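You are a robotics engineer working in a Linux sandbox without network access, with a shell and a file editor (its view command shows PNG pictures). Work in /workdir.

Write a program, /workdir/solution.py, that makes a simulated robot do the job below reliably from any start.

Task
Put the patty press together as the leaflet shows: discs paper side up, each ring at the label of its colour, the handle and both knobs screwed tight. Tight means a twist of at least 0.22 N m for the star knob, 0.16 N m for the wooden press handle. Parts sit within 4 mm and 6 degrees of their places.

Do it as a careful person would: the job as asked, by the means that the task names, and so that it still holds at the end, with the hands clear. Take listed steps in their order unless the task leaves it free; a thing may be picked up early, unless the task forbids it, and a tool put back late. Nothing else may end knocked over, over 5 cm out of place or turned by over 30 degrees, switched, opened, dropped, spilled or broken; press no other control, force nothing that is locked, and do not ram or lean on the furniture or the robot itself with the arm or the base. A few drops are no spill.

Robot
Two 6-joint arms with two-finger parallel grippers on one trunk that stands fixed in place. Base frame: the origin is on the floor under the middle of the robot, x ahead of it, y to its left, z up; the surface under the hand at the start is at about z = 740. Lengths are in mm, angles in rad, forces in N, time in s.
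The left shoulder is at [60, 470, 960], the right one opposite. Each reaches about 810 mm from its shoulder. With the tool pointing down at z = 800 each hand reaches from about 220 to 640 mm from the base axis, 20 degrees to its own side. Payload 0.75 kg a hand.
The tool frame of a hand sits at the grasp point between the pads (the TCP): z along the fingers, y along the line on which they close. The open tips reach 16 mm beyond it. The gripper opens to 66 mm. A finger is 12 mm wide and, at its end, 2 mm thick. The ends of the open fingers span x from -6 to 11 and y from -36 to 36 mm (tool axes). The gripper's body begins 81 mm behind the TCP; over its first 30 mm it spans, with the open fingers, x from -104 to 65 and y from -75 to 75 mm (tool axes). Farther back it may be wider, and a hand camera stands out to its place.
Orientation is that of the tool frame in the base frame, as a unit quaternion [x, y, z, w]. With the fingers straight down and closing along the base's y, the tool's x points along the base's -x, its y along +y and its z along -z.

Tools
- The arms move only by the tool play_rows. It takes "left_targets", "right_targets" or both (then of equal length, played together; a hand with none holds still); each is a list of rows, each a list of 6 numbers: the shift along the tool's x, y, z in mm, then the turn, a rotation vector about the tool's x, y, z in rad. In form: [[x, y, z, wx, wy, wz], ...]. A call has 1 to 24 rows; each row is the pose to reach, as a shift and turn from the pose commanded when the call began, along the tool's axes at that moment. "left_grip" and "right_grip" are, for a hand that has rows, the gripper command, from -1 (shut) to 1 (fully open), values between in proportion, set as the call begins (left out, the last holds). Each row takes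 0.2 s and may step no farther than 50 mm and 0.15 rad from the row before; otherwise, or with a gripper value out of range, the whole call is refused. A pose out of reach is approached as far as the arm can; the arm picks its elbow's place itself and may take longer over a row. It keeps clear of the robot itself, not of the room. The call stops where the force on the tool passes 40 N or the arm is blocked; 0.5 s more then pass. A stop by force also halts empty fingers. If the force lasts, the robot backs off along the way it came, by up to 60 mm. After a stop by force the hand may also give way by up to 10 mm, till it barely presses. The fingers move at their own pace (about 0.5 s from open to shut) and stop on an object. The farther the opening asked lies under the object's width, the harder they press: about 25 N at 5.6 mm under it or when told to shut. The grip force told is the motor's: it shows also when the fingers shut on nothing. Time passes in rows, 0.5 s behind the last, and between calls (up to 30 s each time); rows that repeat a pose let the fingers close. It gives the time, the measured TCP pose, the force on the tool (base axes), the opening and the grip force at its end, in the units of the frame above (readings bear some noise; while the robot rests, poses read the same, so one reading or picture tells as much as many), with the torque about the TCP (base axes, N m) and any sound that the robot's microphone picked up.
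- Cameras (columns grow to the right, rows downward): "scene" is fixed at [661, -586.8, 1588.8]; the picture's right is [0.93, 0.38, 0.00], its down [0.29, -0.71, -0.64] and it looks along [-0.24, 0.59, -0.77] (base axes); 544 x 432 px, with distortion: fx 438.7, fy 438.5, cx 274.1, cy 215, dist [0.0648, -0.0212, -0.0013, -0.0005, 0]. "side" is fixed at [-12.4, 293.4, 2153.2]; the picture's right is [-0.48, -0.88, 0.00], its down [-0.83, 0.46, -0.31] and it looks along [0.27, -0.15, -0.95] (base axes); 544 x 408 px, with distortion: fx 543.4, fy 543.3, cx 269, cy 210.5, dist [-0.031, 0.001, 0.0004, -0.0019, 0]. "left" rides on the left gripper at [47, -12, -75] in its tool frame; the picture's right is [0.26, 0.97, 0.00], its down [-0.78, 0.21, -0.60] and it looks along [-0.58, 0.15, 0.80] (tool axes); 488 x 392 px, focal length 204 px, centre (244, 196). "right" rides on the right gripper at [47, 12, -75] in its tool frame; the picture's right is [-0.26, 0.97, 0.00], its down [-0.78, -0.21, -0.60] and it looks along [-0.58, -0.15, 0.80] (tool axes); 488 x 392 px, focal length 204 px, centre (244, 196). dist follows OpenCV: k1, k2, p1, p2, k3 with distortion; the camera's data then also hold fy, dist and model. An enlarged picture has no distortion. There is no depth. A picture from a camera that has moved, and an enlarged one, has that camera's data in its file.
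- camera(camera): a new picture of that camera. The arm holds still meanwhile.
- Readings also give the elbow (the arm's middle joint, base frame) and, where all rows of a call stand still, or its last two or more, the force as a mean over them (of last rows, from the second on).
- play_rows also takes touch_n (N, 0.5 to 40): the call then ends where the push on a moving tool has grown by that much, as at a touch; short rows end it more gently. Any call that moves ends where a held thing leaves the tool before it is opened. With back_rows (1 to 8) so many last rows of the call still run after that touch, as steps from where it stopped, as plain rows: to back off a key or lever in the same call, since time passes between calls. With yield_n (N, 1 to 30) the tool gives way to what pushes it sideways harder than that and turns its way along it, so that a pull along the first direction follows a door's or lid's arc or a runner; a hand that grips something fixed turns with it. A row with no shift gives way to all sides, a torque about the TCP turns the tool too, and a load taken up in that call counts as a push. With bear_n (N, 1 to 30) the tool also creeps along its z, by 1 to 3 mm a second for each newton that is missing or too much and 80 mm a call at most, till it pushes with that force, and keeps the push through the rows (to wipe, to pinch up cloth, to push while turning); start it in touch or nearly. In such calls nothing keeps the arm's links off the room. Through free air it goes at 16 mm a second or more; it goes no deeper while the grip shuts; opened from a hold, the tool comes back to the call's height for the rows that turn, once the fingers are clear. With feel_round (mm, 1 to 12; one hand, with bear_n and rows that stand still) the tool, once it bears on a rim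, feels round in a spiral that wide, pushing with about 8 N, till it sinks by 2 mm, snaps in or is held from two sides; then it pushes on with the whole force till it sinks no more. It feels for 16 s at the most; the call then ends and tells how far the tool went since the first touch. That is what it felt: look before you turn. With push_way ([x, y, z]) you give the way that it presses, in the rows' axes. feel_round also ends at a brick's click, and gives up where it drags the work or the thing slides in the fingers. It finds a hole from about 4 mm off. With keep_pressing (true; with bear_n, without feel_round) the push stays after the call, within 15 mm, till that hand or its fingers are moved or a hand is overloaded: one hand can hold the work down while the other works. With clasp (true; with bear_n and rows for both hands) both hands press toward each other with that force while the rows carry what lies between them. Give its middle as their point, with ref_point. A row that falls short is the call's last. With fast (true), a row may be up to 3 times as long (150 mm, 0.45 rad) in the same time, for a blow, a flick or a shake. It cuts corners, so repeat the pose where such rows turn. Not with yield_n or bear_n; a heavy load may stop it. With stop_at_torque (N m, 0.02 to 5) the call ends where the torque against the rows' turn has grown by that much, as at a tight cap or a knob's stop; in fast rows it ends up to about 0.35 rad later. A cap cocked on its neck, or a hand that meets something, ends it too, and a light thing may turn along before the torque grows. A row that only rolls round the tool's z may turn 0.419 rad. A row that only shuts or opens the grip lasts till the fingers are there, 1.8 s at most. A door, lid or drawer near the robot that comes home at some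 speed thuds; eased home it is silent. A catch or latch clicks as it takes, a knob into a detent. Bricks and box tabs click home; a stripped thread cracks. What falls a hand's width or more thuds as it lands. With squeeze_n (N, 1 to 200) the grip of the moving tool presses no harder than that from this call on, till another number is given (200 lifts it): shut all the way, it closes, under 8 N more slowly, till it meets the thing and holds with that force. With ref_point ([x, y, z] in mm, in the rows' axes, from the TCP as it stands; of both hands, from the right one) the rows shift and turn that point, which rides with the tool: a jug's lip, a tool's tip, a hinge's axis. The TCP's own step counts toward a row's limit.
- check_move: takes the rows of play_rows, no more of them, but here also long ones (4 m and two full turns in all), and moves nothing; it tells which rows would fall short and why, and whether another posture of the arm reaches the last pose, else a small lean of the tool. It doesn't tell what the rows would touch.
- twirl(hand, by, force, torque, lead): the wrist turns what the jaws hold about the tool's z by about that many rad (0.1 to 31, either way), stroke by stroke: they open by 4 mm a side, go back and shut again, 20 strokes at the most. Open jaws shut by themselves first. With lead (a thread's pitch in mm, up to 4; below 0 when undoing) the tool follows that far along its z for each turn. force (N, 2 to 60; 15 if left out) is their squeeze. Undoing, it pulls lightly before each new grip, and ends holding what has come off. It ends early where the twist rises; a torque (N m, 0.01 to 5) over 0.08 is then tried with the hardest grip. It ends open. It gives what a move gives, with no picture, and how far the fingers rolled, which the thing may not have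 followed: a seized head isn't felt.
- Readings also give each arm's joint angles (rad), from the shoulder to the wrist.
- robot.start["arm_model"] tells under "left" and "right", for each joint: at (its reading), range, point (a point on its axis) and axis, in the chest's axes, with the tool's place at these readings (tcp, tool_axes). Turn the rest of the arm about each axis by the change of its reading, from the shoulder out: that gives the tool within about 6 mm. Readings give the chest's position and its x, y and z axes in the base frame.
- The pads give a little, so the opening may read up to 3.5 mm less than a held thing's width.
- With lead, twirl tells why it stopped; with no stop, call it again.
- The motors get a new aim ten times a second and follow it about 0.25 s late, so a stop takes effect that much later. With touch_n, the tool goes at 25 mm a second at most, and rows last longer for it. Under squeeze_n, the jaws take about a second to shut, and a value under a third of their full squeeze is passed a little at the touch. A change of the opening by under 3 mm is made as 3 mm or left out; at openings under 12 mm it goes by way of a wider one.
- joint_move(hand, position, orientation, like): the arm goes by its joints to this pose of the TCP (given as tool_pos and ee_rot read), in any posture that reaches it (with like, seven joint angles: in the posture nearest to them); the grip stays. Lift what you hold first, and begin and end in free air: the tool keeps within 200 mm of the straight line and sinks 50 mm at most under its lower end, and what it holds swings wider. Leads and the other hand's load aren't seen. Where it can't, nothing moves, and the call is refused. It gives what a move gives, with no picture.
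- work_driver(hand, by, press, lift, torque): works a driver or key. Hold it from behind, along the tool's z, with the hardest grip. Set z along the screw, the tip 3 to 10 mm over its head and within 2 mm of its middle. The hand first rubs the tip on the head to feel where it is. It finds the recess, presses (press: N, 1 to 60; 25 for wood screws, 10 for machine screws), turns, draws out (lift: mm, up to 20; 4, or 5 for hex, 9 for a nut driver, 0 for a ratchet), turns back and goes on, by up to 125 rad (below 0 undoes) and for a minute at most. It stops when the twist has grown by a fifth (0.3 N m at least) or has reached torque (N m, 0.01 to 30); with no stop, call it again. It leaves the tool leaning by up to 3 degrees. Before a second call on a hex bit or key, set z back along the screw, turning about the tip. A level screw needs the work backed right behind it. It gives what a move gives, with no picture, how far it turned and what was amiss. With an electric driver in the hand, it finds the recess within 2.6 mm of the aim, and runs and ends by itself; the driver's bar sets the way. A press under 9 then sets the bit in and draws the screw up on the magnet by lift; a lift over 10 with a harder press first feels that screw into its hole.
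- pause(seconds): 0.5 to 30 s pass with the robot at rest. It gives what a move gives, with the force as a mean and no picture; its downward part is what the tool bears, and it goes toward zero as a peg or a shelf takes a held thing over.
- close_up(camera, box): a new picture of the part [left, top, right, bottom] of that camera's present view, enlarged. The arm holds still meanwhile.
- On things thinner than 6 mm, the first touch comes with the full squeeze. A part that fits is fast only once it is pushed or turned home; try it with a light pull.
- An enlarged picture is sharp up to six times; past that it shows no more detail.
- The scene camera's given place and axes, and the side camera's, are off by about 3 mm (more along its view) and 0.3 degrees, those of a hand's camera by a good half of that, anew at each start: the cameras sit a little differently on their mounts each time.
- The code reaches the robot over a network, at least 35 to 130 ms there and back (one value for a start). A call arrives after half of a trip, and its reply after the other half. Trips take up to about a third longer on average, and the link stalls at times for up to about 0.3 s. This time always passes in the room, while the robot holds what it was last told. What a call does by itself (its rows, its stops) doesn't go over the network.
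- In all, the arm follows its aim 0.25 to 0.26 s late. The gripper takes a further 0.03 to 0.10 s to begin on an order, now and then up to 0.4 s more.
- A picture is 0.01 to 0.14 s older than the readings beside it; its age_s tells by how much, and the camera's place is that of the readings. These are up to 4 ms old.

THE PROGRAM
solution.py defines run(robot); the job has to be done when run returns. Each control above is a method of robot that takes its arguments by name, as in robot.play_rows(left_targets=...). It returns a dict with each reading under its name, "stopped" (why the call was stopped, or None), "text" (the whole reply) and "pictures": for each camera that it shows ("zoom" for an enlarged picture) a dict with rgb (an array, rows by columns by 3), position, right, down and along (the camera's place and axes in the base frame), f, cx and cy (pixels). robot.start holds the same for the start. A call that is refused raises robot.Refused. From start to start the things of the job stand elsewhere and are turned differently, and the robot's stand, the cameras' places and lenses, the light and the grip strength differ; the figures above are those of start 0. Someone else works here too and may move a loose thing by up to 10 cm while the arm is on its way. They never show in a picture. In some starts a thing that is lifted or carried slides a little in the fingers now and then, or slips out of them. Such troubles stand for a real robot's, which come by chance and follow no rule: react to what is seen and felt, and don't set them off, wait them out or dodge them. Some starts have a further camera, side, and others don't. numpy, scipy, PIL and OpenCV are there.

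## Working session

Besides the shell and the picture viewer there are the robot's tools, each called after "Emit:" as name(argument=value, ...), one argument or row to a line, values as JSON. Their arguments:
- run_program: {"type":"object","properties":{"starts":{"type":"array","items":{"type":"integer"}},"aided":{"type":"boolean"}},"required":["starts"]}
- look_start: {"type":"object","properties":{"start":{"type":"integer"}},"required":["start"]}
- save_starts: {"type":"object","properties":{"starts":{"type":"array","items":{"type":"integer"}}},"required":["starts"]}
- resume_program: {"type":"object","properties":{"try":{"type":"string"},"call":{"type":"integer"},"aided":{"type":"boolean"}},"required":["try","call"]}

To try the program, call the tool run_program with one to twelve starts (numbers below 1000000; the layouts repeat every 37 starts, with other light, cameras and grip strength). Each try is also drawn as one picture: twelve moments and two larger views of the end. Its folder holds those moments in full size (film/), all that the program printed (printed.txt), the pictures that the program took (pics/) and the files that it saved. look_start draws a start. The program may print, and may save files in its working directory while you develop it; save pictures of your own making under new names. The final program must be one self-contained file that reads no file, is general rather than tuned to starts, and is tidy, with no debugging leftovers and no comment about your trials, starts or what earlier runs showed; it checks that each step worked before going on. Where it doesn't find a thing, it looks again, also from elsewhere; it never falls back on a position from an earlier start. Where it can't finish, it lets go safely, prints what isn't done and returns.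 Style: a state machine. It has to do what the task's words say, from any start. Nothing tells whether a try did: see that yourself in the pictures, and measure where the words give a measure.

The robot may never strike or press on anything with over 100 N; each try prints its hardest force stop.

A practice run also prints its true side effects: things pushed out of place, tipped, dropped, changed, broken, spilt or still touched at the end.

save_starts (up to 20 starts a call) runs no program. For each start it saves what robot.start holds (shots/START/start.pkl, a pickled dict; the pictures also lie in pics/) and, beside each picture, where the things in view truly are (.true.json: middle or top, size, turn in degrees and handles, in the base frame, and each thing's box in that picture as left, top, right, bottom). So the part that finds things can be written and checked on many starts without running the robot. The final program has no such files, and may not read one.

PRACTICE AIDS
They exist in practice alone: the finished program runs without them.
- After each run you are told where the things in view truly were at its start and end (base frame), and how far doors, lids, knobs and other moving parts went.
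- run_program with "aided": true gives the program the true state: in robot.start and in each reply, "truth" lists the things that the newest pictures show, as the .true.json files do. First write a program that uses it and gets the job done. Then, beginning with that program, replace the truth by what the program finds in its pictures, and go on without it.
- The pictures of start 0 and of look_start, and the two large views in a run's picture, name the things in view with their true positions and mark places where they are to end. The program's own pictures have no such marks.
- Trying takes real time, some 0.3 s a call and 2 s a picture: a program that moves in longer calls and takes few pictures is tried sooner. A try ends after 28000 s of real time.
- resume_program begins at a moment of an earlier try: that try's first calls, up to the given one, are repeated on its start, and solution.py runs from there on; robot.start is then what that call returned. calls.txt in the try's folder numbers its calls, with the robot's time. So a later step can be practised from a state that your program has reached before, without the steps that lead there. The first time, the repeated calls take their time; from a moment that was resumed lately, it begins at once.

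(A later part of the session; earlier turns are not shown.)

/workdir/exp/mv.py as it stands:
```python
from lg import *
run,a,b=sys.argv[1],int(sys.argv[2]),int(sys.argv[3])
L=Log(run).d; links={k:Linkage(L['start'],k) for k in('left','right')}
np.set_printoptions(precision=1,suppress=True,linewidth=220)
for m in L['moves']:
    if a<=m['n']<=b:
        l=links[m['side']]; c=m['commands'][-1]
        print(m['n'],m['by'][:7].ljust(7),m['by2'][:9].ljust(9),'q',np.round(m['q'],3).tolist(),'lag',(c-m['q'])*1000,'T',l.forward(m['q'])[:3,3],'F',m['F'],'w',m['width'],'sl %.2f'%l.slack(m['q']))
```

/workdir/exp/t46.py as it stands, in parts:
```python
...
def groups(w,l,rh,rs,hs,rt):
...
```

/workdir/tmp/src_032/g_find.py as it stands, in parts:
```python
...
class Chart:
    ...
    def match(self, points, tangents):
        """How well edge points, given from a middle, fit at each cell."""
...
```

```bash
cd /workdir && cat > exp/ins.py <<'E'
import re,glob,sys,collections
C=collections.Counter()
for d in sorted(x for a in sys.argv[1:] for x in glob.glob('runs/'+a+'*')):
    tag=None; k=0
    for l in open(d+'/notes.txt'):
        m=re.match(r'\[(\d+)\] (\w+) (\w+)',l)
        if m: tag=m.groups(); 
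        elif tag and tag[1]=='insert' and 'lower' in l:
            v=[list(map(float,x.split())) for x in re.findall(r'\[([^\]]*)\]',l)]
            C[tag[2],'all']+=1
            if v[0][2]<-2.2: C[tag[2],'held']+=1; print(d[5:],tag[0],tag[2],l.strip()[:150])
print(sorted(C.items()))
E
./py exp/ins.py 02 03 | tail -60; cat exp/slides.py
```

```text
022_start0 64 disc lower 3 calls [-2.2  2.  -8.5  0.5  0.3  0.2] [-75.8   2.    8.5] 1.4 2.4 3.0
022_start0 148 disc lower 3 calls [ -0.9   1.7 -12.4   0.6   0.5   0.3] [79.8  0.8 12.4] 0.8 1.3 2.0
022_start0 276 green lower 3 calls [ -1.    1.6 -11.7   0.4   0.2   0.1] [79.6  0.9 15.7] 1.7 0.5 1.9
022_start1 105 disc lower 4 calls [-0.9  2.7 -7.1  0.7  0.4  0.1] [2.7 0.9 7.1] 0.7 1.6 2.3 2.9
022_start1 105 disc lower 10 calls [-0.2  0.1 -2.8  0.7 -0.2 -0.2] [0.1 0.2 2.8] 0.1 0.7 1.3 0.3 0.7 0.6 0.1 0.1 0.0 0.2
022_start1 105 disc lower 4 calls [-1.6  1.9 -9.1  0.2  0.4  0.3] [3.1 1.5 9.1] 2.5 3.1 1.3 2.5
022_start1 178 disc lower 1 calls [ -2.1   2.5 -13.6   0.6   0.7   0.1] [80.6  2.  13.6] 3.3
022_start3 73 disc lower 8 calls [-1.3  0.1 -4.  -0.2  0.1  0.1] [-78.1   1.3   4. ] 0.8 1.2 2.2 1.7 1.3 1.2 1.3 1.3
022_start7 105 disc lower 7 calls [-0.2 -0.2 -3.4  0.3  0.4  0.1] [-0.2  0.2  3.4] 1.4 1.3 0.7 0.7 1.0 0.2 0.3
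022_start7 105 disc lower 8 calls [-0.8  0.4 -4.6  0.6  0.2  0.1] [0.4 0.8 4.6] 1.6 0.6 0.5 0.4 2.0 0.4 0.5 0.9
022_start7 105 disc lower 8 calls [-1.2  2.1 -5.8  0.1  0.2  0.1] [3.3 1.2 5.8] 2.9 1.7 0.9 1.1 1.6 1.6 1.9 2.4
026_start0 187 disc lower 2 calls [ 0.   1.5 -9.5  0.4  0.3  0. ] [79.5 -0.2  9.5] 2.1 1.5
026_start0 256 disc lower 4 calls [-0.3  0.4 -6.6  0.2  0.2 -0.1] [78.4  0.2  6.6] 0.6 1.9 0.2 0.5
026_start0 488 green lower 7 calls [-2.1  0.2 -2.9  0.5  0.5 -0.2] [78.3  2.1  6.9] 0.9 0.6 0.6 1.5 0.7 0.7 2.1
026_start0 962 bar lower 1 calls [ -0.3  -1.2 -46.6   0.1   0.1   0.4] [-1.2  0.4 92.6]
026_start2 588 follower lower 4 calls [-1.2  2.1 -8.7  0.7  0.2 -0.2] [ 2.   1.3 29.7] 1.2 2.6 2.4
026_start3 88 disc lower 6 calls [-3.1  1.2 -6.2  0.   0.5 -0.2] [-77.3   3.2   6.2] 0.9 1.1 2.4 2.1 3.3
026_start3 269 disc lower 3 calls [-0.6  1.8 -6.9  0.4  0.4 -0. ] [79.7  0.9  6.9] 3.0 1.9
026_start3 339 disc lower 6 calls [-0.7  0.7 -3.7  0.5  0.6 -0.2] [78.6  0.7  3.7] 0.3 0.7 1.6 1.2 1.0 1.0
026_start3 339 disc lower 10 calls [-0.3  1.2 -3.2  0.2  0.  -0.2] [79.1  0.5  3.2] 1.7 2.4 2.9 0.9 0.6 0.4 1.2 1.2
026_start7 132 disc lower 4 calls [ -3.4   4.  -10.9   0.8   0.8   0. ] [ 4.   3.4 10.9] 1.2 2.5 5.3
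026_start7 255 disc lower 8 calls [-0.3  0.  -3.2  0.5  0.2 -0. ] [78.   0.3  3.2] 0.5 1.0 0.4 0.7 0.5 0.7 0.3 0.3
026_start7 255 disc lower 5 calls [ -1.2   0.7 -12.7   0.3  -0.    0.2] [78.7  1.2 12.7] 2.7 0.9 1.4
026_start7 398 red lower 5 calls [-2.5  4.3 -7.8  1.   0.6 -0. ] [-73.7   2.6  11.8] 0.4 0.9 2.3 5.0
027_start7 132 disc lower 7 calls [-0.1  0.1 -3.7  0.1  0.2 -0.1] [0.1 0.1 3.7] 0.2 0.7 0.3 0.5 0.9 0.1 0.1
028_start10 141 disc lower 10 calls [-0.4 -0.1 -3.3  0.   0.5 -0.2] [-0.1  0.4  3.3] 2.2 1.4 1.6 2.1 1.3 1.4 0.5
028_start10 141 disc lower 11 calls [-1.   1.  -4.3  0.7  0.3 -0.2] [1.  1.  4.3] 0.7 0.9 1.4 1.0 1.5 0.6 0.8 1.3 1.4
028_start10 141 disc lower 12 calls [-2.3 -0.1 -5.   0.5  0.2 -0.5] [1.2 2.3 5. ] 0.9 0.8 1.7 2.7 1.0 1.2 1.4 1.6 1.7 2.3
028_start13 420 follower lower 10 calls [-0.2  1.5 -4.9  0.4  0.3  0.4] [-79.5  -0.2  25.9] 0.8 1.8 0.6 1.3 1.2 1.4 1.8 1.5
028_start13 1144 spring lower 11 calls [-1.2 -1.5 -2.4 -0.3  0.6  0. ] [138.5  -1.2  60.4]
028_start13 1144 spring lower 12 calls [-1.  -1.6 -2.3 -0.5  1.1  0.3] [138.6  -1.   60.3]
028_start14 1328 bar lower 5 calls [ -1.2   1.1 -42.3   1.3  -0.8  -0.2] [ 1.1  1.2 88.3]
028_start15 1087 bar lower 5 calls [ -1.3  -0.8 -42.2  -0.7   0.8   0.2] [-0.5  1.5 88.2]
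028_start4 954 bar lower 5 calls [ -0.3   1.4 -42.5   1.4  -0.3   0.1] [ 1.5  0.2 88.5]
028_start5 943 bar lower 5 calls [ -0.8   0.7 -42.7   0.5   0.2   0. ] [ 0.7  0.8 88.7]
028_start9 1112 bar lower 7 calls [ -0.6  -0.8 -18.7  -0.4  -0.   -0.1] [-0.8  0.6 64.7]
029_start3 821 bar lower 8 calls [-1.8 -0.3 -4.1  0.1  0.5 -0. ] [-0.5  1.8 99.1] 0.3 0.8 1.5 1.6 1.8 1.9
030_start0 1274 spring lower 12 calls [-0.4  0.5 -3.9  0.5 -0.2 -0.8] [-136.5    0.3   98.9] 0.1 0.3 0.2 0.2 0.4 0.4 0.7 0.1 0.4 0.6
030_start0 1274 spring lower 12 calls [-1.  -0.3 -4.8  0.8 -0.5 -0.7] [-137.2    1.    99.8] 0.3 0.5 0.6 1.2 0.8 0.5 0.8 0.8 0.9 1.0
030_start0 1274 spring lower 13 calls [-0.6  0.4 -6.1  0.1 -0.2 -0.1] [-135.2    0.6  101.1] 1.8 0.7 0.2 0.4 0.6 0.7 1.1 1.4 2.2 0.8
030_start18 1502 spring lower 12 calls [-0.5  0.3 -4.1  0.4  0.3 -0.2] [-136.7    0.5   99.1] 1.3 0.5 1.2 0.2 0.3 0.2 0.3 0.4 0.6 0.6
030_start7 601 follower lower 9 calls [-1.1  1.1 -3.3  0.5  0.5 -0.3] [79.1  1.1 24.3] 0.8 2.3 1.8 1.2 1.8 1.6
031_start39 1167 bar lower 5 calls [ -2.5  -1.6 -41.   -0.5   1.    0.2] [-1.7  2.4 87. ]
031_start6 1834 spring lower 12 calls [-0.3 -0.6 -4.1 -0.   0.4  0.2] [-137.6    0.4   99.1] 1.1 0.8 1.5 1.6 0.6 0.7 0.9 1.2 0.7
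032_start21 782 green lower 8 calls [-1.8  0.1 -2.3  0.7  0.1 -1.3] [78.3  1.7  2.3]
032_start21 1450 bar lower 6 calls [ -0.7  -0.3 -29.8  -1.4  -0.4   1.3] [-0.2  0.7 75.8]
032_start21 1450 bar lower 5 calls [ -1.7  -2.  -41.   -1.4   0.5   0.3] [-1.8  1.9 87. ]
032_start21 1936 spring lower 13 calls [-0.8 -0.3 -3.2  0.1  0.9 -0.4] [-137.2    0.9   98.2] 0.6 0.8 1.1 0.8 0.1 0.1 0.4 0.9 0.9
032_start24 1030 bar lower 11 calls [-0.6 -0.3 -6.1 -0.1  0.1  0.2] [ -0.3   0.6 101.1] 1.1 0.3 0.4 0.4 0.2 0.7 0.7
032_start24 1030 bar lower 14 calls [-1.1 -1.1 -7.  -0.7  0.6 -0.1] [ -1.1   1.1 102. ] 0.5 0.5 1.0 0.4 0.5 1.3 0.2 0.2 0.2 0.6 1.5 1.5
032_start26 873 bar lower 5 calls [ -1.6   1.1 -42.7   0.2   0.6  -0.2] [ 1.   1.6 88.7]
032_start26 873 bar lower 5 calls [ -1.5   0.8 -43.    1.3   0.7  -0.4] [ 0.7  1.5 89. ]
032_start26 873 bar lower 16 calls [-0.8  0.6 -6.3  0.7  0.2  0.2] [  1.9   0.8 101.3] 0.5 0.1 0.1 0.1 0.8 0.9 0.8 0.1 0.4 0.4 1.0 1.0
032_start26 873 bar lower 14 calls [-1.7  0.4 -6.   0.4  0.4 -0.1] [ -1.    1.7 101. ] 1.5 1.5 1.1 2.2 1.1 0.4 1.2 1.3 2.0 1.6 1.7
032_start26 873 bar lower 14 calls [-0.9  1.8 -6.1  0.8  0.9 -0.1] [  1.8   2.3 101.1] 1.4 0.8 0.8 0.9 0.6 0.6 0.5 0.9 1.4 1.9 2.1 2.0
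032_start26 873 bar lower 5 calls [ -0.5   0.9 -42.2   1.    0.6  -0.7] [ 0.9  0.6 88.2]
032_start28 1033 bar lower 5 calls [ -1.6  -1.4 -41.6  -0.3   0.8   0.4] [-1.4  1.6 87.6]
032_start29 1134 bar lower 5 calls [ -1.9  -1.6 -42.1  -0.5   0.5   0.1] [-1.3  2.1 88.1]
032_start29 1134 bar lower 4 calls [ -5.1  -2.1 -50.6  -0.8   1.4   0. ] [-1.2  5.4 96.6]
[(('bar', 'all'), 112), (('bar', 'held'), 21), (('disc', 'all'), 199), (('disc', 'held'), 23), (('follower', 'all'), 482), (('follower', 'held'), 3), (('green', 'all'), 114), (('green', 'held'), 3), (('handle', 'all'), 34), (('knob', 'all'), 62), (('red', 'all'), 113), (('red', 'held'), 1), (('sleeve', 'all'), 184), (('spring', 'all'), 136), (('spring', 'held'), 8), (('yellow', 'all'), 112)]
from lg import *
import re,glob,os
for run in [r for a in sys.argv[1:] for r in sorted(glob.glob('runs/'+a+'*'))]:
    last=None; tag=''
    for l in open(run+'/notes.txt'):
        if l[0]=='[':
            tag=l.split(' t=')[0]
            if 'choose' in l: last=None
        m=re.search(r'see_held (\D+) sup (\S+) n \d+ \[(.*)\]',l) or re.search(r'(slid)\? sup (\S+) n \d+ \[(.*)\]',l)
        if m:
            v=np.array(m[3].split(),float)
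            if float(m[2])>0.55 and (norm(v[:3])>3.2 or norm(v[3:])>3): print(run[5:],tag,m[1],m[2],v)
```

```bash
cd /workdir && ./py exp/mv.py 032_start28 1040 1058; echo; ./py exp/mv.py 032_start29 1141 1156;  ./py exp/slides.py 02 03 | tail -50
```

```text
1040 anchor  steer     q [0.782, 0.859, 0.932, -0.274, 0.766, 0.374] lag [  1.5 -15.   -2.6  -2.8 -16.7   0.5] T [562.1 -24.4 883.7] F [-1.8 -1.   0.8] w 6.8 sl 0.25
1041 anchor  steer     q [0.782, 0.866, 0.932, -0.274, 0.763, 0.374] lag [  1.4 -19.4   0.3  -4.3 -21.3   3.4] T [561.8 -24.3 879.3] F [-4.6 -3.9 -0.3] w 6.8 sl 0.25
1042 anchor  steer     q [0.782, 0.866, 0.946, -0.278, 0.74, 0.379] lag [  1.  -17.2 -11.   -1.6  -5.3   1.6] T [561.9 -23.3 876.5] F [3.8 2.9 0.1] w 6.8 sl 0.26
1043 anchor  steer     q [0.781, 0.873, 0.953, -0.284, 0.723, 0.389] lag [  1.8 -12.5  -5.8  -1.7 -10.9  -0. ] T [562.8 -23.3 871.1] F [1.  1.  2.3] w 6.8 sl 0.26
1044 anchor  steer     q [0.783, 0.873, 0.958, -0.295, 0.712, 0.401] lag [  0.7  -0.   -0.    2.6 -22.3  -3.5] T [563.5 -22.8 870.8] F [-3.8 -2.3 13.7] w 6.8 sl 0.26
1045 anchor  lower     q [0.783, 0.872, 0.958, -0.295, 0.714, 0.403] lag [ -0.9 -24.5  -7.6  -1.6  -5.8  -1.9] T [563.  -22.7 870.8] F [-2.  -1.2  1.7] w 6.8 sl 0.26
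1046 anchor  steer     q [0.784, 0.872, 0.958, -0.297, 0.714, 0.405] lag [-1.  -8.6 -2.4 -2.5 -9.6 -1.3] T [563.1 -22.8 870.9] F [-5.1 -5.2  3.5] w 6.8 sl 0.26
1047 anchor  steer     q [0.785, 0.873, 0.96, -0.307, 0.71, 0.414] lag [ -2.4   3.6   6.1   0.5 -27.9  -1.4] T [563.3 -22.7 870.7] F [-7.1 -4.6 14.5] w 6.8 sl 0.27
1048 anchor  insert    q [0.785, 0.872, 0.959, -0.305, 0.712, 0.412] lag [  0.  -24.5  -7.4  -4.1  -5.4   2. ] T [563.1 -22.7 870.8] F [-2.2 -2.   1.2] w 6.8 sl 0.27
1049 anchor  glide     q [0.785, 0.872, 0.958, -0.305, 0.717, 0.414] lag [ -0.  -40.3 -11.2  -1.2  -7.   -2.5] T [562.9 -23.2 870.9] F [-1.3 -2.1 -7.1] w 6.8 sl 0.27
1050 anchor  glide     q [0.786, 0.872, 0.946, -0.3, 0.745, 0.403] lag [ -0.8 -56.8 -18.8   3.8   0.3  -5.6] T [561.6 -24.5 872.9] F [  5.1   5.  -11.7] w 6.8 sl 0.26
1051 anchor  glide     q [0.786, 0.869, 0.922, -0.288, 0.782, 0.386] lag [ -1.1 -69.3 -18.1   1.6   0.5  -2. ] T [561.2 -24.7 879.9] F [  9.6  10.4 -14. ] w 6.8 sl 0.25
1052 anchor  step_thro q [0.786, 0.868, 0.922, -0.288, 0.784, 0.386] lag [  0.2 -23.2  -7.8  -2.1  -5.5   0. ] T [561.2 -25.  880.6] F [ 4.4  4.8 -1. ] w 6.8 sl 0.25
1053 anchor  recover   q [0.786, 0.868, 0.923, -0.288, 0.782, 0.386] lag [  0.1 -24.9  -8.1  -2.1  -1.9  -0. ] T [561.3 -24.9 880.5] F [ 7.5  7.9 -1.1] w 6.8 sl 0.25
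1054 anchor  glide     q [0.787, 0.868, 0.92, -0.288, 0.787, 0.386] lag [ -0.8 -40.5 -11.2   1.   -3.   -2.6] T [560.9 -24.8 881.1] F [ 5.8  5.4 -6.5] w 6.8 sl 0.24
1055 anchor  glide     q [0.788, 0.868, 0.911, -0.286, 0.805, 0.379] lag [ -2.5 -50.7 -17.9   5.1   4.1  -4.3] T [559.7 -25.  882.8] F [ 3.1  3.1 -9.4] w 7.0 sl 0.24
1056 anchor  glide     q [0.789, 0.864, 0.893, -0.274, 0.838, 0.365] lag [ -2.7 -55.9 -17.7  -1.   -2.4   1.1] T [558.3 -25.5 888.9] F [  3.2   3.4 -10.1] w 6.8 sl 0.23
1057 follow  travel    q [1.066, 0.733, 1.316, -0.709, 0.712, 1.171] lag [  1.  -15.5  -3.2  -7.1  -5.5   0.9] T [424.8  14.1 847.6] F [-2.  -0.6  0.9] w 6.8 sl 0.46
1058 anchor  follow    q [1.066, 0.733, 1.316, -0.702, 0.716, 1.162] lag [ -0.  -22.8  -7.4 -11.2  -6.    8.9] T [424.   13.4 846.8] F [ 0.5  0.8 -2.1] w 6.8 sl 0.46

1141 anchor  steer     q [0.731, 0.76, 1.009, -0.028, 1.103, 0.0] lag [  2.9 -17.    0.4   0.8 -17.4   5. ] T [507.9 -75.1 884.6] F [-3.2 -2.5 -0.7] w 7.0 sl 0.29
1142 anchor  steer     q [0.731, 0.761, 1.019, -0.03, 1.08, -0.0] lag [  2.2 -15.4  -6.1   2.6  -3.4   5.1] T [509.1 -73.8 882.1] F [ 3.4  1.8 -0.3] w 7.0 sl 0.30
1143 anchor  steer     q [0.731, 0.763, 1.023, -0.03, 1.08, 0.0] lag [  2.2 -15.6  -6.7   2.6  -4.2   5.1] T [508.3 -74.5 879.7] F [-7.  -6.7 -2.3] w 7.0 sl 0.30
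1144 anchor  steer     q [0.732, 0.763, 1.023, -0.03, 1.08, 0.002] lag [  2.2 -14.9  -4.5   2.5  -8.2   3.2] T [508.2 -74.5 879.2] F [-6.5 -5.4 -1.3] w 7.0 sl 0.30
1145 anchor  steer     q [0.732, 0.772, 1.03, -0.03, 1.061, 0.002] lag [  2.1 -13.3   4.1   2.5 -15.2   3.3] T [508.9 -73.8 872.7] F [0.8 0.9 5.6] w 7.0 sl 0.30
1146 anchor  steer     q [0.731, 0.77, 1.038, -0.031, 1.047, 0.002] lag [  2.2  -1.1  11.5   3.5 -26.2   3.4] T [509.7 -73.3 871.9] F [-0.6  0.  16.4] w 7.0 sl 0.31
1147 anchor  lower     q [0.732, 0.77, 1.038, -0.031, 1.047, 0.002] lag [ -0.1 -22.3  -7.4  -0.1  -2.7  -0. ] T [509.6 -73.3 872. ] F [1.6 1.2 1.7] w 7.0 sl 0.31
1148 anchor  steer     q [0.732, 0.768, 1.042, -0.031, 1.044, 0.002] lag [-0.1 -6.  -5.7 -0.2 -3.1  0. ] T [509.5 -73.4 872. ] F [6.6 6.2 8.9] w 7.0 sl 0.31
1149 anchor  steer     q [0.731, 0.763, 1.054, -0.031, 1.028, 0.003] lag [  0.    9.9  -3.4  -0.1 -12.6  -0.9] T [509.7 -73.3 871.8] F [-1.  -0.6 16.4] w 7.0 sl 0.32
1150 anchor  insert    q [0.732, 0.762, 1.054, -0.031, 1.031, 0.003] lag [ -0.7 -22.3  -6.8   0.1  -5.2  -0. ] T [509.2 -73.3 872. ] F [3.6 3.9 0.3] w 7.0 sl 0.32
1151 anchor  glide     q [0.732, 0.762, 1.054, -0.033, 1.031, 0.002] lag [ -0.4 -36.5 -12.3   1.5  -1.6   0.9] T [509.5 -73.6 872.1] F [ 6.4  5.9 -4.9] w 7.0 sl 0.32
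1152 anchor  glide     q [0.731, 0.761, 1.038, -0.033, 1.065, 0.003] lag [  0.  -50.2 -20.7   1.7   3.5  -0. ] T [508.1 -75.4 876.2] F [  6.1   3.8 -10.4] w 7.0 sl 0.31
1153 anchor  glide     q [0.731, 0.748, 1.01, -0.033, 1.105, 0.002] lag [  0.1 -49.  -21.6   1.7   3.6   1. ] T [508.4 -75.4 891.5] F [ 4.   3.8 -9.4] w 7.0 sl 0.29
1155 anchor  glide     q [0.732, 0.748, 1.007, -0.035, 1.11, 0.002] lag [  1.4 -19.7 -18.5   0.3  -1.5   3.5] T [508.3 -75.5 892.5] F [-5.2 -5.2 -4.1] w 7.0 sl 0.29
1156 anchor  glide     q [0.734, 0.753, 0.958, -0.054, 1.159, 0.024] lag [  5.3  -9.5 -25.3  -6.5   6.9  10.1] T [511.4 -75.6 904. ] F [-13.  -11.9  -4.6] w 7.0 sl 0.26
031_start6 [1894] grasp spring on th spring 0.79 [  0.3   0.1  -0.7   0.1  -0.2 -25.4]
032_start21 [782] insert green ring slid 0.82 [ 1.4 -0.2 -1.2  1.2  8.4 -0.6]
032_start21 [997] set_down follower at  follower 0.93 [ 1.9  0.1  2.6 -0.1 -0.2  0.1]
032_start21 [1450] insert bar slid 0.99 [ 1.1 -0.2  1.3  1.   5.4 -1.1]
032_start21 [1566] carry handle handle 0.89 [ 1.1  1.6  1.2 -2.6 -0.4  1.5]
032_start21 [1936] insert spring on th spring 0.72 [ 0.5 -0.1 -0.2  9.3  1.1  8.6]
032_start21 [1936] insert spring on th spring 0.68 [-0.4 -0.2  0.  -9.  -0.3 -8.2]
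032_start21 [1936] insert spring on th spring 0.73 [ 0.5 -0.1 -0.2  9.3  1.   8.3]
032_start21 [1996] grasp spring on th spring 0.69 [-0.1  0.  -0.1  7.2  0.3 24.2]
032_start22 [181] carry disc at the  slid 0.90 [ 1.2 -0.2  0.9  1.7  7.4 -1.1]
032_start22 [871] carry sleeve on th slid 0.72 [ 19.4  -0.6 -15.3   1.   42.4  -0.6]
032_start22 [1387] set_down spring on th spring 0.75 [ -0.2  -0.   -0.2   0.2  -0.3 -25.3]
032_start22 [1592] grasp knob on the  knob 0.72 [ 1.5  0.1  3.   0.   1.4 -0.3]
032_start22 [1592] grasp knob on the  slid 0.73 [ 1.5  0.1  3.   0.   1.4 -0.3]
032_start22 [1875] grasp knob on the  slid 0.68 [ 0.5 -0.3  8.2  0.6 -0.3  0.1]
032_start23 [304] set_down disc at the  disc 0.84 [ 0.1  0.1  3.5  0.2  0.9 -0. ]
032_start23 [828] carry follower at  slid 0.98 [-2.1 -0.2  5.4  0.5  1.2  0.1]
032_start24 [108] grasp disc at the  spring 0.74 [  0.7  -0.   -1.1 -19.8   0.2 -47.5]
032_start24 [1011] grasp bar slid 0.95 [ 4.4 -5.7  1.2  1.3 -0.2  0. ]
032_start24 [1026] carry bar bar 0.90 [-4.8  0.2 -0.9 -1.  -0.6 -0.3]
032_start24 [1030] insert bar bar 0.93 [-4.6  0.4 -0.6 -1.5 -0.6 -0.3]
032_start24 [1030] insert bar bar 0.93 [-3.3  0.2 -0.3 -0.6 -0.6  0. ]
032_start24 [1030] insert bar bar 0.94 [-4.8  0.  -0.4 -0.3 -0.5 -0.2]
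032_start24 [1030] insert bar bar 0.93 [-4.7  0.1 -0.  -0.4 -0.4  0.2]
032_start24 [1030] insert bar slid 0.95 [-5.9  6.   0.5 -0.4 -0.3  0.1]
032_start24 [1116] grasp handle slid 0.68 [-2.8 -0.2 -3.8  0.1 -6.6  0. ]
032_start24 [1145] insert handle slid 0.69 [-2.5 -0.1 -2.7  0.4 -5.6  0.2]
032_start24 [1425] carry spring on th spring 0.78 [ 0.2  0.1  0.4  0.1  0.6 25.6]
032_start25 [629] set_down green ring green ring 0.95 [ 0.2  0.2  3.3 -0.4 -0.4  0.1]
032_start26 [1077] insert bar slid 0.98 [ 0.3 -0.1 -0.   0.2  2.8 -1.1]
032_start26 [1558] carry spring on th spring 0.75 [ 0.7  0.3 -0.4 12.3  0.7 21.1]
032_start26 [1563] insert spring on th spring 0.82 [ -0.3   0.1   0.1  -6.4  -0.5 -11.1]
032_start27 [291] set_down disc at the  disc 0.71 [ 0.1 -0.6  4.1  2.1  0.7 -0. ]
032_start27 [291] set_down disc at the  slid 0.96 [-0.4  0.   5.7  0.1  0.  -0. ]
032_start27 [394] carry red ring slid 0.99 [-2.3  0.1  3.9 -0.3  3.4  0.1]
032_start27 [1016] carry bar bar 0.91 [ 2.   0.5  3.  -1.5  1.9  0.7]
032_start27 [1016] carry bar slid 0.90 [0.7 0.9 5.9 0.8 2.  0.3]
032_start27 [1480] grasp spring on th spring 0.75 [-0.3  0.2 -0.2 -0.   0.2 25.7]
032_start27 [1503] insert spring on th spring 0.78 [ -0.2  -0.1   0.    0.3  -0.3 -25.4]
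032_start28 [519] grasp green ring green ring 0.89 [-1.8 -0.1  1.3 -0.2 -3.   0.2]
032_start28 [605] carry follower at  slid 0.93 [-3.9 -0.3  5.1  0.4  0.6  0.6]
032_start28 [1059] set_down bar bar 1.00 [-0.9  0.2  0.5 -1.1 -3.6 -0.8]
032_start28 [1564] grasp spring on th spring 0.80 [ -0.2   0.    0.1   0.    0.1 -25.1]
032_start29 [1113] grasp bar slid 0.92 [-2.1  3.   0.7 -0.6 -1.7 -0.4]
032_start29 [1134] insert bar slid 0.91 [-0.1  2.1 -3.2 -1.4 -1.2 -0.8]
032_start29 [1134] insert bar bar 0.92 [-0.3  0.   0.7  0.3 -4.   1.7]
032_start29 [1134] insert bar slid 0.85 [ -8.6   2.5  -6.4   0.3 -34.5  -1.1]
032_start30 [1781] insert spring on th spring 0.83 [ 0.3 -0.2 -0.2  8.1  0.2  9.2]
032_start31 [655] carry follower at  follower 0.96 [-3.   0.6  3.7 -0.9  0.5 -0.8]
032_start31 [772] carry follower at  follower 0.98 [-2.  -0.5  4.   0.7  0.3  0.4]
```

```bash
cd /workdir && cat src/c_fit.py; ./py exp/lg.py 032_start29 198 203 206 032_start24 $(grep -A6 "^\[1011\]" runs/032_start24/notes.txt | grep -o "fit[0-9]* see_held" | grep -o "[0-9]*")
```

```text
# ---------------------------------------------------------------------------
# Fitting a shape to pictures
# ---------------------------------------------------------------------------

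class Picture:
    """A picture of a hand's camera; `place` is the camera's pose in the frame that fits are made in."""

    def __init__(self, data, place):
        self.f, self.middle = float(data["f"]), np.array([data["cx"], data["cy"]], float) - 0.5
        self.rgb, self.place = np.ascontiguousarray(data["rgb"]), place
        self.size = np.array(self.rgb.shape[1::-1])
        self.smooth = cv2.GaussianBlur(self.rgb.astype(np.float32), (0, 0), 0.7)
        self.covered = np.zeros(self.rgb.shape[:2], np.uint8)

    def table(self):
        """The colour of the blue table top in this picture's light."""
        colours = self.smooth[::4, ::4][self.covered[::4, ::4] == 0] + 4
        blue = (colours[:, 2] > 1.17 * colours[:, 0]) & (colours[:, 1] > 1.08 * colours[:, 0]) & (colours[:, 2] > 40)
        return np.median(colours[blue], axis=0) if blue.sum() > 50 else np.array([85.0, 108.0, 125.0])

    def project(self, points):
        local = apply(inv(self.place), points)
        return self.middle + self.f * local[..., :2] / np.maximum(local[..., 2:], 1e-3)

    def rays(self, pixels):
        flat = (np.asarray(pixels, float) - self.middle) / self.f
        return np.concatenate([flat, np.ones_like(flat[..., :1])], -1) @ self.place[:3, :3].T

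    def shows(self, pixels, border=3):
        inside = ((pixels >= border) & (pixels <= self.size - 1 - border)).all(-1)
        spot = np.clip(np.round(pixels), 0, self.size - 1).astype(int)
        return inside & (self.covered[spot[..., 1], spot[..., 0]] == 0)

    def sample(self, pixels, image=None):
        pixels = np.clip(pixels, -1e4, 1e4).astype(np.float32)
        return cv2.remap(self.smooth if image is None else image, pixels[..., 0], pixels[..., 1],
                         cv2.INTER_LINEAR, borderMode=cv2.BORDER_REPLICATE)

    def cover(self, points):
        """Masks what lies behind the convex hull of points."""
        points = points[(points - self.place[:3, 3]) @ self.place[:3, 2] > 2]
        if len(points):
            corners = np.clip(self.project(points), -8000, 8000).astype(np.int32)
            cv2.fillConvexPoly(self.covered, cv2.convexHull(corners), 1)


class Outline:
    """The edge points of a shape that one picture can show, with their directions in the picture."""

    def __init__(self, picture, shape, T, others=()):
        eye = picture.place[:3, 3]
        own_eye = apply(inv(T), eye)
        rows = shape.edges(own_eye)
        points = apply(T, rows[:, :3])
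        keep = ~shape.hides(rows[:, :3], own_eye)
        self.whole = rows[keep, 12].sum()
        keep &= picture.shows(picture.project(points)) & ((points - eye) @ picture.place[:3, 2] > 15)
        for other, place, margin in others:
            back = inv(place)
            keep &= ~other.hides(apply(back, points), apply(back, eye), margin)
        rows, points = rows[keep], points[keep]
        self.picture, self.local, self.tint, self.weight = picture, rows[:, :3], rows[:, 9:12], rows[:, 12]
        self.pixels = picture.project(points)
        self.along = unit(picture.project(points + 0.1 * rows[:, 3:6] @ T[:3, :3].T) - self.pixels)
        normal = self.along[:, ::-1] * (1, -1)
        outward = picture.project(points + 0.1 * rows[:, 6:9] @ T[:3, :3].T) - self.pixels
        self.normal = normal * np.where((normal * outward).sum(1) < 0, -1, 1)[:, None]

    def contrast(self, rise):
        """How well changes of colour per pixel, a row for each point, suit its edge."""
        size = norm(rise, axis=-1)
        tinted = np.abs(self.tint).sum(1) > 0
        wanted = np.einsum("nsc,nc->ns", rise, self.tint)
        return size, np.where(tinted[:, None], np.clip(3 * wanted, 0, size), size)

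    def candidates(self, reach, most=4):
        """Offsets along the normals at which the picture has edges, and the edges' worth."""
        steps = np.arange(-reach - 1.5, reach + 1.6, 0.5)
        spots = self.pixels[:, None] + steps[:, None] * self.normal[:, None]
        profile = sum(self.picture.sample(spots + k * self.along[:, None]) for k in (-1.5, -0.5, 0.5, 1.5)) / 4
        size, suits = self.contrast(profile[:, 2:] - profile[:, :-2])
        before, here, after = size[:, :-2], size[:, 1:-1], size[:, 2:]
        peak = (here >= before) & (here > after) & self.picture.shows(spots[:, 2:-2], 1)
        worth = np.where(peak, np.maximum(suits[:, 1:-1] - 1.5, 0), 0)
        worth = worth / (worth + 6) * (0.25 + 0.75 * here / np.maximum(here, cv2.dilate(here, np.ones((1, 13))) + 1e-6))
        offset = steps[2:-2] + 0.25 * (before - after) / np.minimum(before - 2 * here + after, -1e-6)
        best = np.argsort(-worth * np.exp(-(steps[2:-2] / (1.5 * reach)) ** 2), axis=1)[:, :most]
        return np.take_along_axis(offset, best, 1), np.take_along_axis(worth, best, 1)

    def slopes(self, T):
        """Change of each point's offset per shift and turn of the shape."""
        points = apply(T, self.local)
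        axes = self.picture.place[:3, :3]
        local = (points - self.picture.place[:3, 3]) @ axes
        depth = local[:, 2:]
        grad = np.hstack([self.normal, -(self.normal * local[:, :2]).sum(1, keepdims=True) / depth])
        grad = (self.picture.f * grad / depth) @ axes.T
        return np.hstack([grad, np.cross(points - T[:3, 3], grad)])


@dataclass
class Fit:
    """A pose with the covariance of its shift and turn."""
    T: np.ndarray
    spread: np.ndarray
    support: float = 0.0    # share of the edge points in view that lie on an edge of the picture
    count: float = 0.0      # number of those
    shown: float = 0.0      # share of the edge points that are in view
    weakest: float = 0.0    # the support among the points that pin it in the level direction that has least
    moved: np.ndarray = None    # shift and turn from the prior

    @property
    def score(self):
        return min(self.support, self.weakest + 0.15)


DAMPING = np.diag([0, 0, 0, 1500, 1500, 1500])


def refine(pictures, shape, prior, start=None, others=(), reach=6.0):
    """Moves the shape from start (else from the prior fit) till its edges lie on the pictures' edges."""
    stiffness = np.linalg.inv(prior.spread)
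    T = prior.T if start is None else start
    widest = min(p.f for p in pictures)
    for wide in [w for w in (reach, reach / 2, reach / 4) if w > 2.5] + [2.5, 2.0]:
        outlines = [o for o in (Outline(p, shape, T, others) for p in pictures) if len(o.local)]
        if sum(len(o.local) for o in outlines) < 8:
            return Fit(prior.T, prior.spread)
        scales = [(o.picture.f / widest if wide > 2.5 else 1.0) for o in outlines]
        found = [o.candidates(round(2 * wide * s) / 2) for o, s in zip(outlines, scales)]
        for blur in (0.6, 0.45, 0.35, 0.3):
            normal, pull = stiffness.copy(), -stiffness @ change(prior.T, T)
            met = []
            for outline, scale, (offset, worth) in zip(outlines, scales, found):
                moved = ((outline.picture.project(apply(T, outline.local)) - outline.pixels) * outline.normal).sum(1)
                miss = offset - moved[:, None]
                width = blur * wide * scale
                belief = worth * np.exp(-0.5 * (miss / width) ** 2)
                share = belief / (belief.sum(1, keepdims=True) + 0.15) * outline.weight[:, None]
                slopes = outline.slopes(T)
                noise = 4 * width ** 2
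                normal += (slopes * share.sum(1)[:, None]).T @ slopes / noise
                pull += slopes.T @ (share * miss).sum(1) / noise
                met.append(belief.max(1) > 0.08)
            T = changed(T, np.linalg.solve(normal + DAMPING, pull))
    met, weights = np.concatenate(met), np.concatenate([o.weight for o in outlines])
    pins = unit(np.vstack([o.slopes(T)[:, :2] for o in outlines]))
    shares = np.linalg.eigvals(np.linalg.solve((pins.T * weights) @ pins + np.eye(2), (pins.T * weights * met) @ pins))
    return Fit(T, np.linalg.inv(normal), weights @ met / weights.sum(), weights @ met,
               weights.sum() / sum(o.whole for o in outlines), shares.real.min(), change(prior.T, T))


def sweep(picture, shape, starts, reach, others=(), most=3):
    """Slides each start's outline over the picture and returns the best placed poses."""
    rises = [cv2.Sobel(picture.smooth, cv2.CV_32F, *d, scale=0.125) for d in ((1, 0), (0, 1))]
    stride = max(1.5, reach / 14)
    rises = [cv2.GaussianBlur(r, (0, 0), stride / 2) * (0.5 + stride / 2) for r in rises]
    steps = np.arange(-reach, reach + 0.1, stride)
    shifts = np.stack(np.meshgrid(steps, steps), -1).reshape(-1, 2)
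    found = []
    for T in starts:
        outline = Outline(picture, shape, T, others)
        if len(outline.local) < 8:
            continue
        every = slice(None, None, len(outline.local) // 160 + 1)
        outline.tint, weight, normal = outline.tint[every], outline.weight[every], outline.normal[every]
        spots = outline.pixels[every, None] + shifts
        across = sum(picture.sample(spots, r) * normal[:, None, k, None] for k, r in enumerate(rises))
        suits = outline.contrast(across)[1]
        worth = np.where(picture.shows(spots, 1), suits / (suits + 8), 0.15)
        score = (weight @ worth / weight.sum()).reshape(len(steps), -1)
        score = (score * (score >= cv2.dilate(score, np.ones((5, 5))))).ravel()
        middle = outline.pixels.mean(0)
        for k in np.argsort(-score)[:most]:
            turn = swing(*unit(picture.rays([middle, middle + shifts[k]])))
            found.append((score[k], turned(T, turn, picture.place[:3, 3])))
    found.sort(key=lambda f: -f[0])
    return [T for _, T in found[:most]]
```

View /workdir/tmp/m.png

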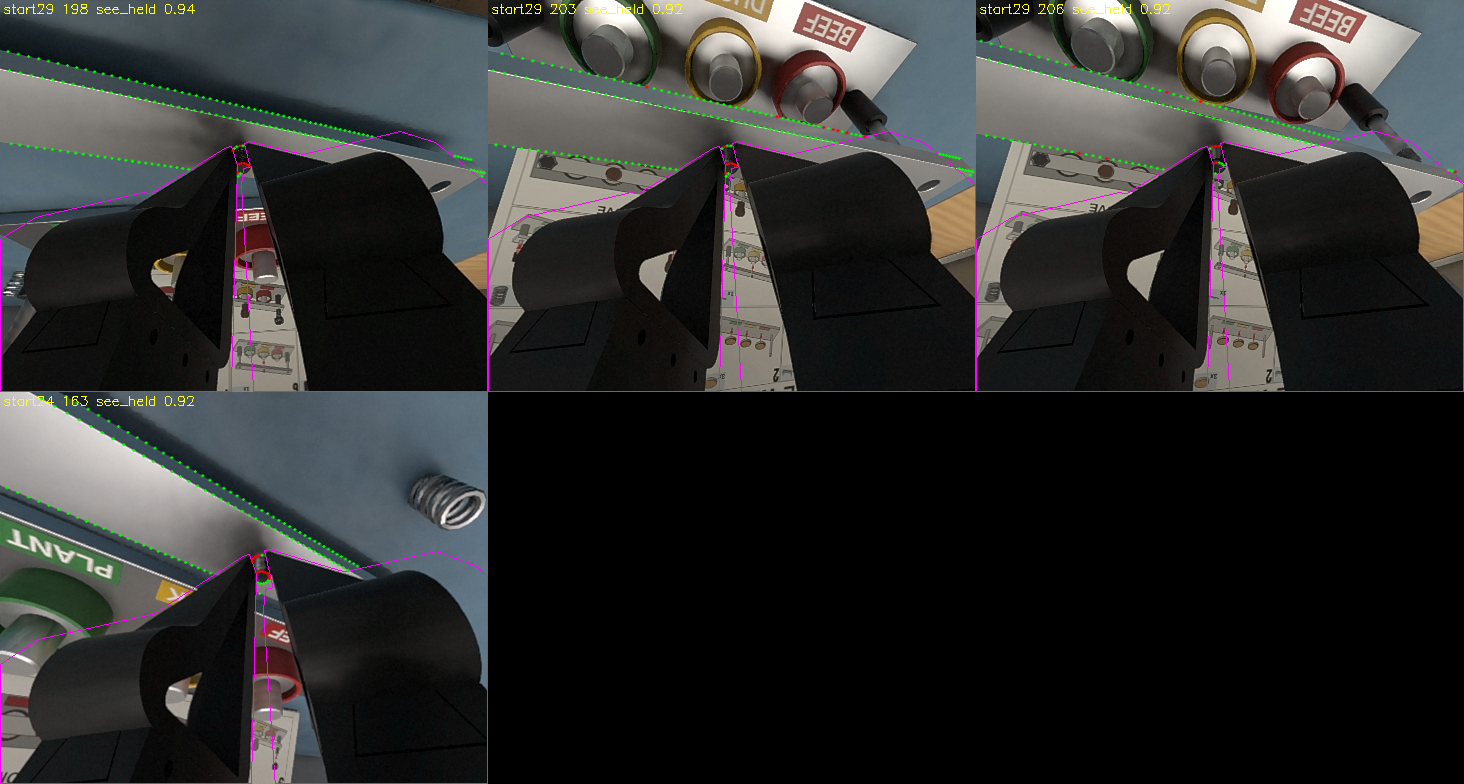

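```bash
cd /workdir && cat exp/bench.py; echo ----; cat exp/t4.py; echo ----; cat exp/t3.py; cat sub.py; grep -n "def pointing" -A6 src/a_geom.py; tail -22 runs/032_start31/notes.txt | cut -c1-200
```

```text
from lg import *
W=pickle.load(open('tmp/worlds.pkl','rb'))
def world(n):
    d=W[n]
    class R: start=d['start']
    job=Job(R); w=job.world; job.calibration.put_base(d['base'],1,.01); w.has_base=True; w.leaflet.T=d['leaflet']; w.ground.outline=d['outline']
    w.things=[Thing(KINDS[k],T) for k,T in d['things']]; return job
def advance(job,kind):
    w=job.world
    for s in w.slots:
        if s.kind is kind: return s
        s.height=s.seat; w.things=[t for t in w.things if t.kind is not s.kind]
def samples(n,kind,count,rng,strip=True):
    job=world(n); w=job.world; room=w.room(); out=[]; B=job.calibration.base[:3,3]
    rim=np.array([level(a) for a in np.arange(0,6.28,.3)])
    for _ in range(4000):
        p=np.array([B[0]+rng.uniform(40,190),B[1]+rng.uniform(-260,260),740])
        r=27 if kind is HANDLE else kind.radius
        if room.clearance(np.vstack([p+(r+4)*rim,p]),0)>=22 and p[0]<w.leaflet.T[0,3]+40 and p[0]<660:
            out.append(upright((*p[:2],0),rng.uniform(0,6.28))@(lying(kind) if kind is HANDLE else pose((0,0,740))))
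            if len(out)==count: break
    return out
----
import sys,time; sys.path.insert(0,'exp')
from lg import *
L=Log('032_start31'); job=L.job(max(L.d['snaps'])); w=job.world
th=[t for t in w.things if t.kind is HANDLE][0]; room=w.room(th); h=job.hands[0]
print(th.middle,heading(th.T[:,2])/DEG,h.link.shoulder,norm(th.T[:3,3]-h.link.shoulder),'leaflet',w.leaflet.T[:3,3],heading(w.leaflet.T[:,0])/DEG, h.link.upper,h.link.fore,h.link.hand,h.link.limits)
print(len(ways(job.hands,HANDLE,th.T,room)),len(cramped_ways(job.hands,th,room)))
for spin in spins_for(HANDLE,th.T,False):
  for tw in (0,-12,12,-24,24,-40,40):
    out=[]
    for lean in range(-150,151,10):
        tool=th.T@upright((0,0,0),spin+tw*DEG)@grasp(HANDLE,lean)
        if tool[2,2]>-.4: continue
        q=h.angles_for(tool); out.append('%d:%.2f/%d/%d'%(lean,min(h.link.slack(q),h.link.slack(h.angles_for(shifted(tool,45*UP)))),room.clearance(apply(tool,GRIPPER_BODY)),room.clearance(apply(tool,fingers(HANDLE)),0)))
    print('%d %d'%(spin/DEG,tw),' '.join(out))
----
import sys,time,re; sys.path.insert(0,'exp')
from lg import *
for run in sys.argv[1:]:
    L=Log(run); lines=open(f'runs/{run}/notes.txt').read().split('\n'); same=diff=0
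    for n,s in L.d['snaps'].items():
        if pickle.loads(s)[0]!='choose': continue
        i=next(i for i,l in enumerate(lines) if l.startswith('[%d] choose'%n)); old=lines[i+1].split()
        job=L.job(n); job.sought=set(job.world.missing()); st=job.choose()
        if st is State.APPROACH:
            new=['plan',*job.thing.kind.name.split(),job.move.pick.hand.side,str(job.move.pick.lean)]
            if new==old[:len(new)]: same+=1
            else: diff+=1; print(run,n,new,old[:8])
    print(run,same,diff)
    # scan
    e=[i for i,e in enumerate(L.pics) if e['tag'].startswith('approach') and e['data']['f']<210]
    for i in e[::4]:
        n=max(k for k in L.d['snaps'] if k<L.pics[i]['n']); job=L.job(n); p=L.pic(i)
        class H:
            def look_closely(s,k,T): print('   confirm',k.name); return L.pic(i)
        before=list(job.world.things); job.world.scan(H(),p,True); print('  scan',i,len(before),sum(t in before for t in job.world.things),len(job.world.things))
def sub(f,a,b):
    f=f if f.endswith('.py') else f+'.py'
    s=open('/workdir/src/'+f).read(); assert s.count(a)==1,(f,a[:60],s.count(a)); open('/workdir/src/'+f,'w').write(s.replace(a,b))
def cut(f,a,b,new):
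    f=f if f.endswith('.py') else f+'.py'
    s=open('/workdir/src/'+f).read(); assert s.count(a)==1,(f,a[:60],s.count(a)); i=s.index(a); j=len(s) if b is None else s.index(b,i+1); open('/workdir/src/'+f,'w').write(s[:i]+new+s[j:])
110:def pointing(yaw, lean=0.0):
111-    """Tool axes with the camera looking toward yaw and the fingers leaning out that way."""
112-    return rot(yaw * UP) @ rot(-lean * EY) @ np.diag([-1.0, 1.0, -1.0])
113-
   fit191 track_base base sup 0.00 n 0 [0. 0. 0. 0. 0. 0.]
   fit192 track_base base sup 0.96 n 242 [ 0.4  0.7  0.6 -0.1 -0.   0.2]
[1060] choose handle t=1137 cpu=141 real=1221
[1060] search handle t=1137 cpu=142 real=1222
   fit193 track_base base sup 0.99 n 216 [ 0.7 -0.2  0.  -0.1  0.   0.3]
   fit194 track_base base sup 0.91 n 82 [-1.3 -0.3 -0.1  0.1  0.1 -0.2]
   fit195 track_base base sup 0.91 n 117 [ 0.  -0.3  0.1  0.1  0.  -0.2]
   fit196 track_base base sup 0.00 n 0 [0. 0. 0. 0. 0. 0.]
   fit197 track_base base sup 0.00 n 0 [0. 0. 0. 0. 0. 0.]
   fit198 track_base base sup 0.00 n 0 [0. 0. 0. 0. 0. 0.]
   fit199 track_base base sup 1.00 n 69 [ 0.8  0.6  1.1  0.2  0.  -0.2]
   fit200 track_base base sup 1.00 n 226 [ 0.1 -0.4  0.7 -0.1 -0.1 -0. ]
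   fit201 track_base base sup 0.98 n 61 [ 1.5  0.7  1.4  0.2 -0.  -0.2]
   fit202 track_base base sup 0.00 n 0 [0. 0. 0. 0. 0. 0.]
   fit203 track_base base sup 0.98 n 45 [-0.   0.1 -0.5  0.  -0.1 -0.1]
   fit204 track_base base sup 0.00 n 0 [0. 0. 0. 0. 0. 0.]
   fit205 track_base base sup 0.00 n 0 [0. 0. 0. 0. 0. 0.]
   fit206 track_base base sup 0.00 n 0 [0. 0. 0. 0. 0. 0.]
   fit207 track_base base sup 0.79 n 232 [ 0.   0.1  0.6 -0.2  0.1  0.1]
   fit208 track_base base sup 0.00 n 0 [0. 0. 0. 0. 0. 0.]
[1117] choose handle t=1249 cpu=172 real=1325
[1117] finish handle t=1249 cpu=173 real=1326
```

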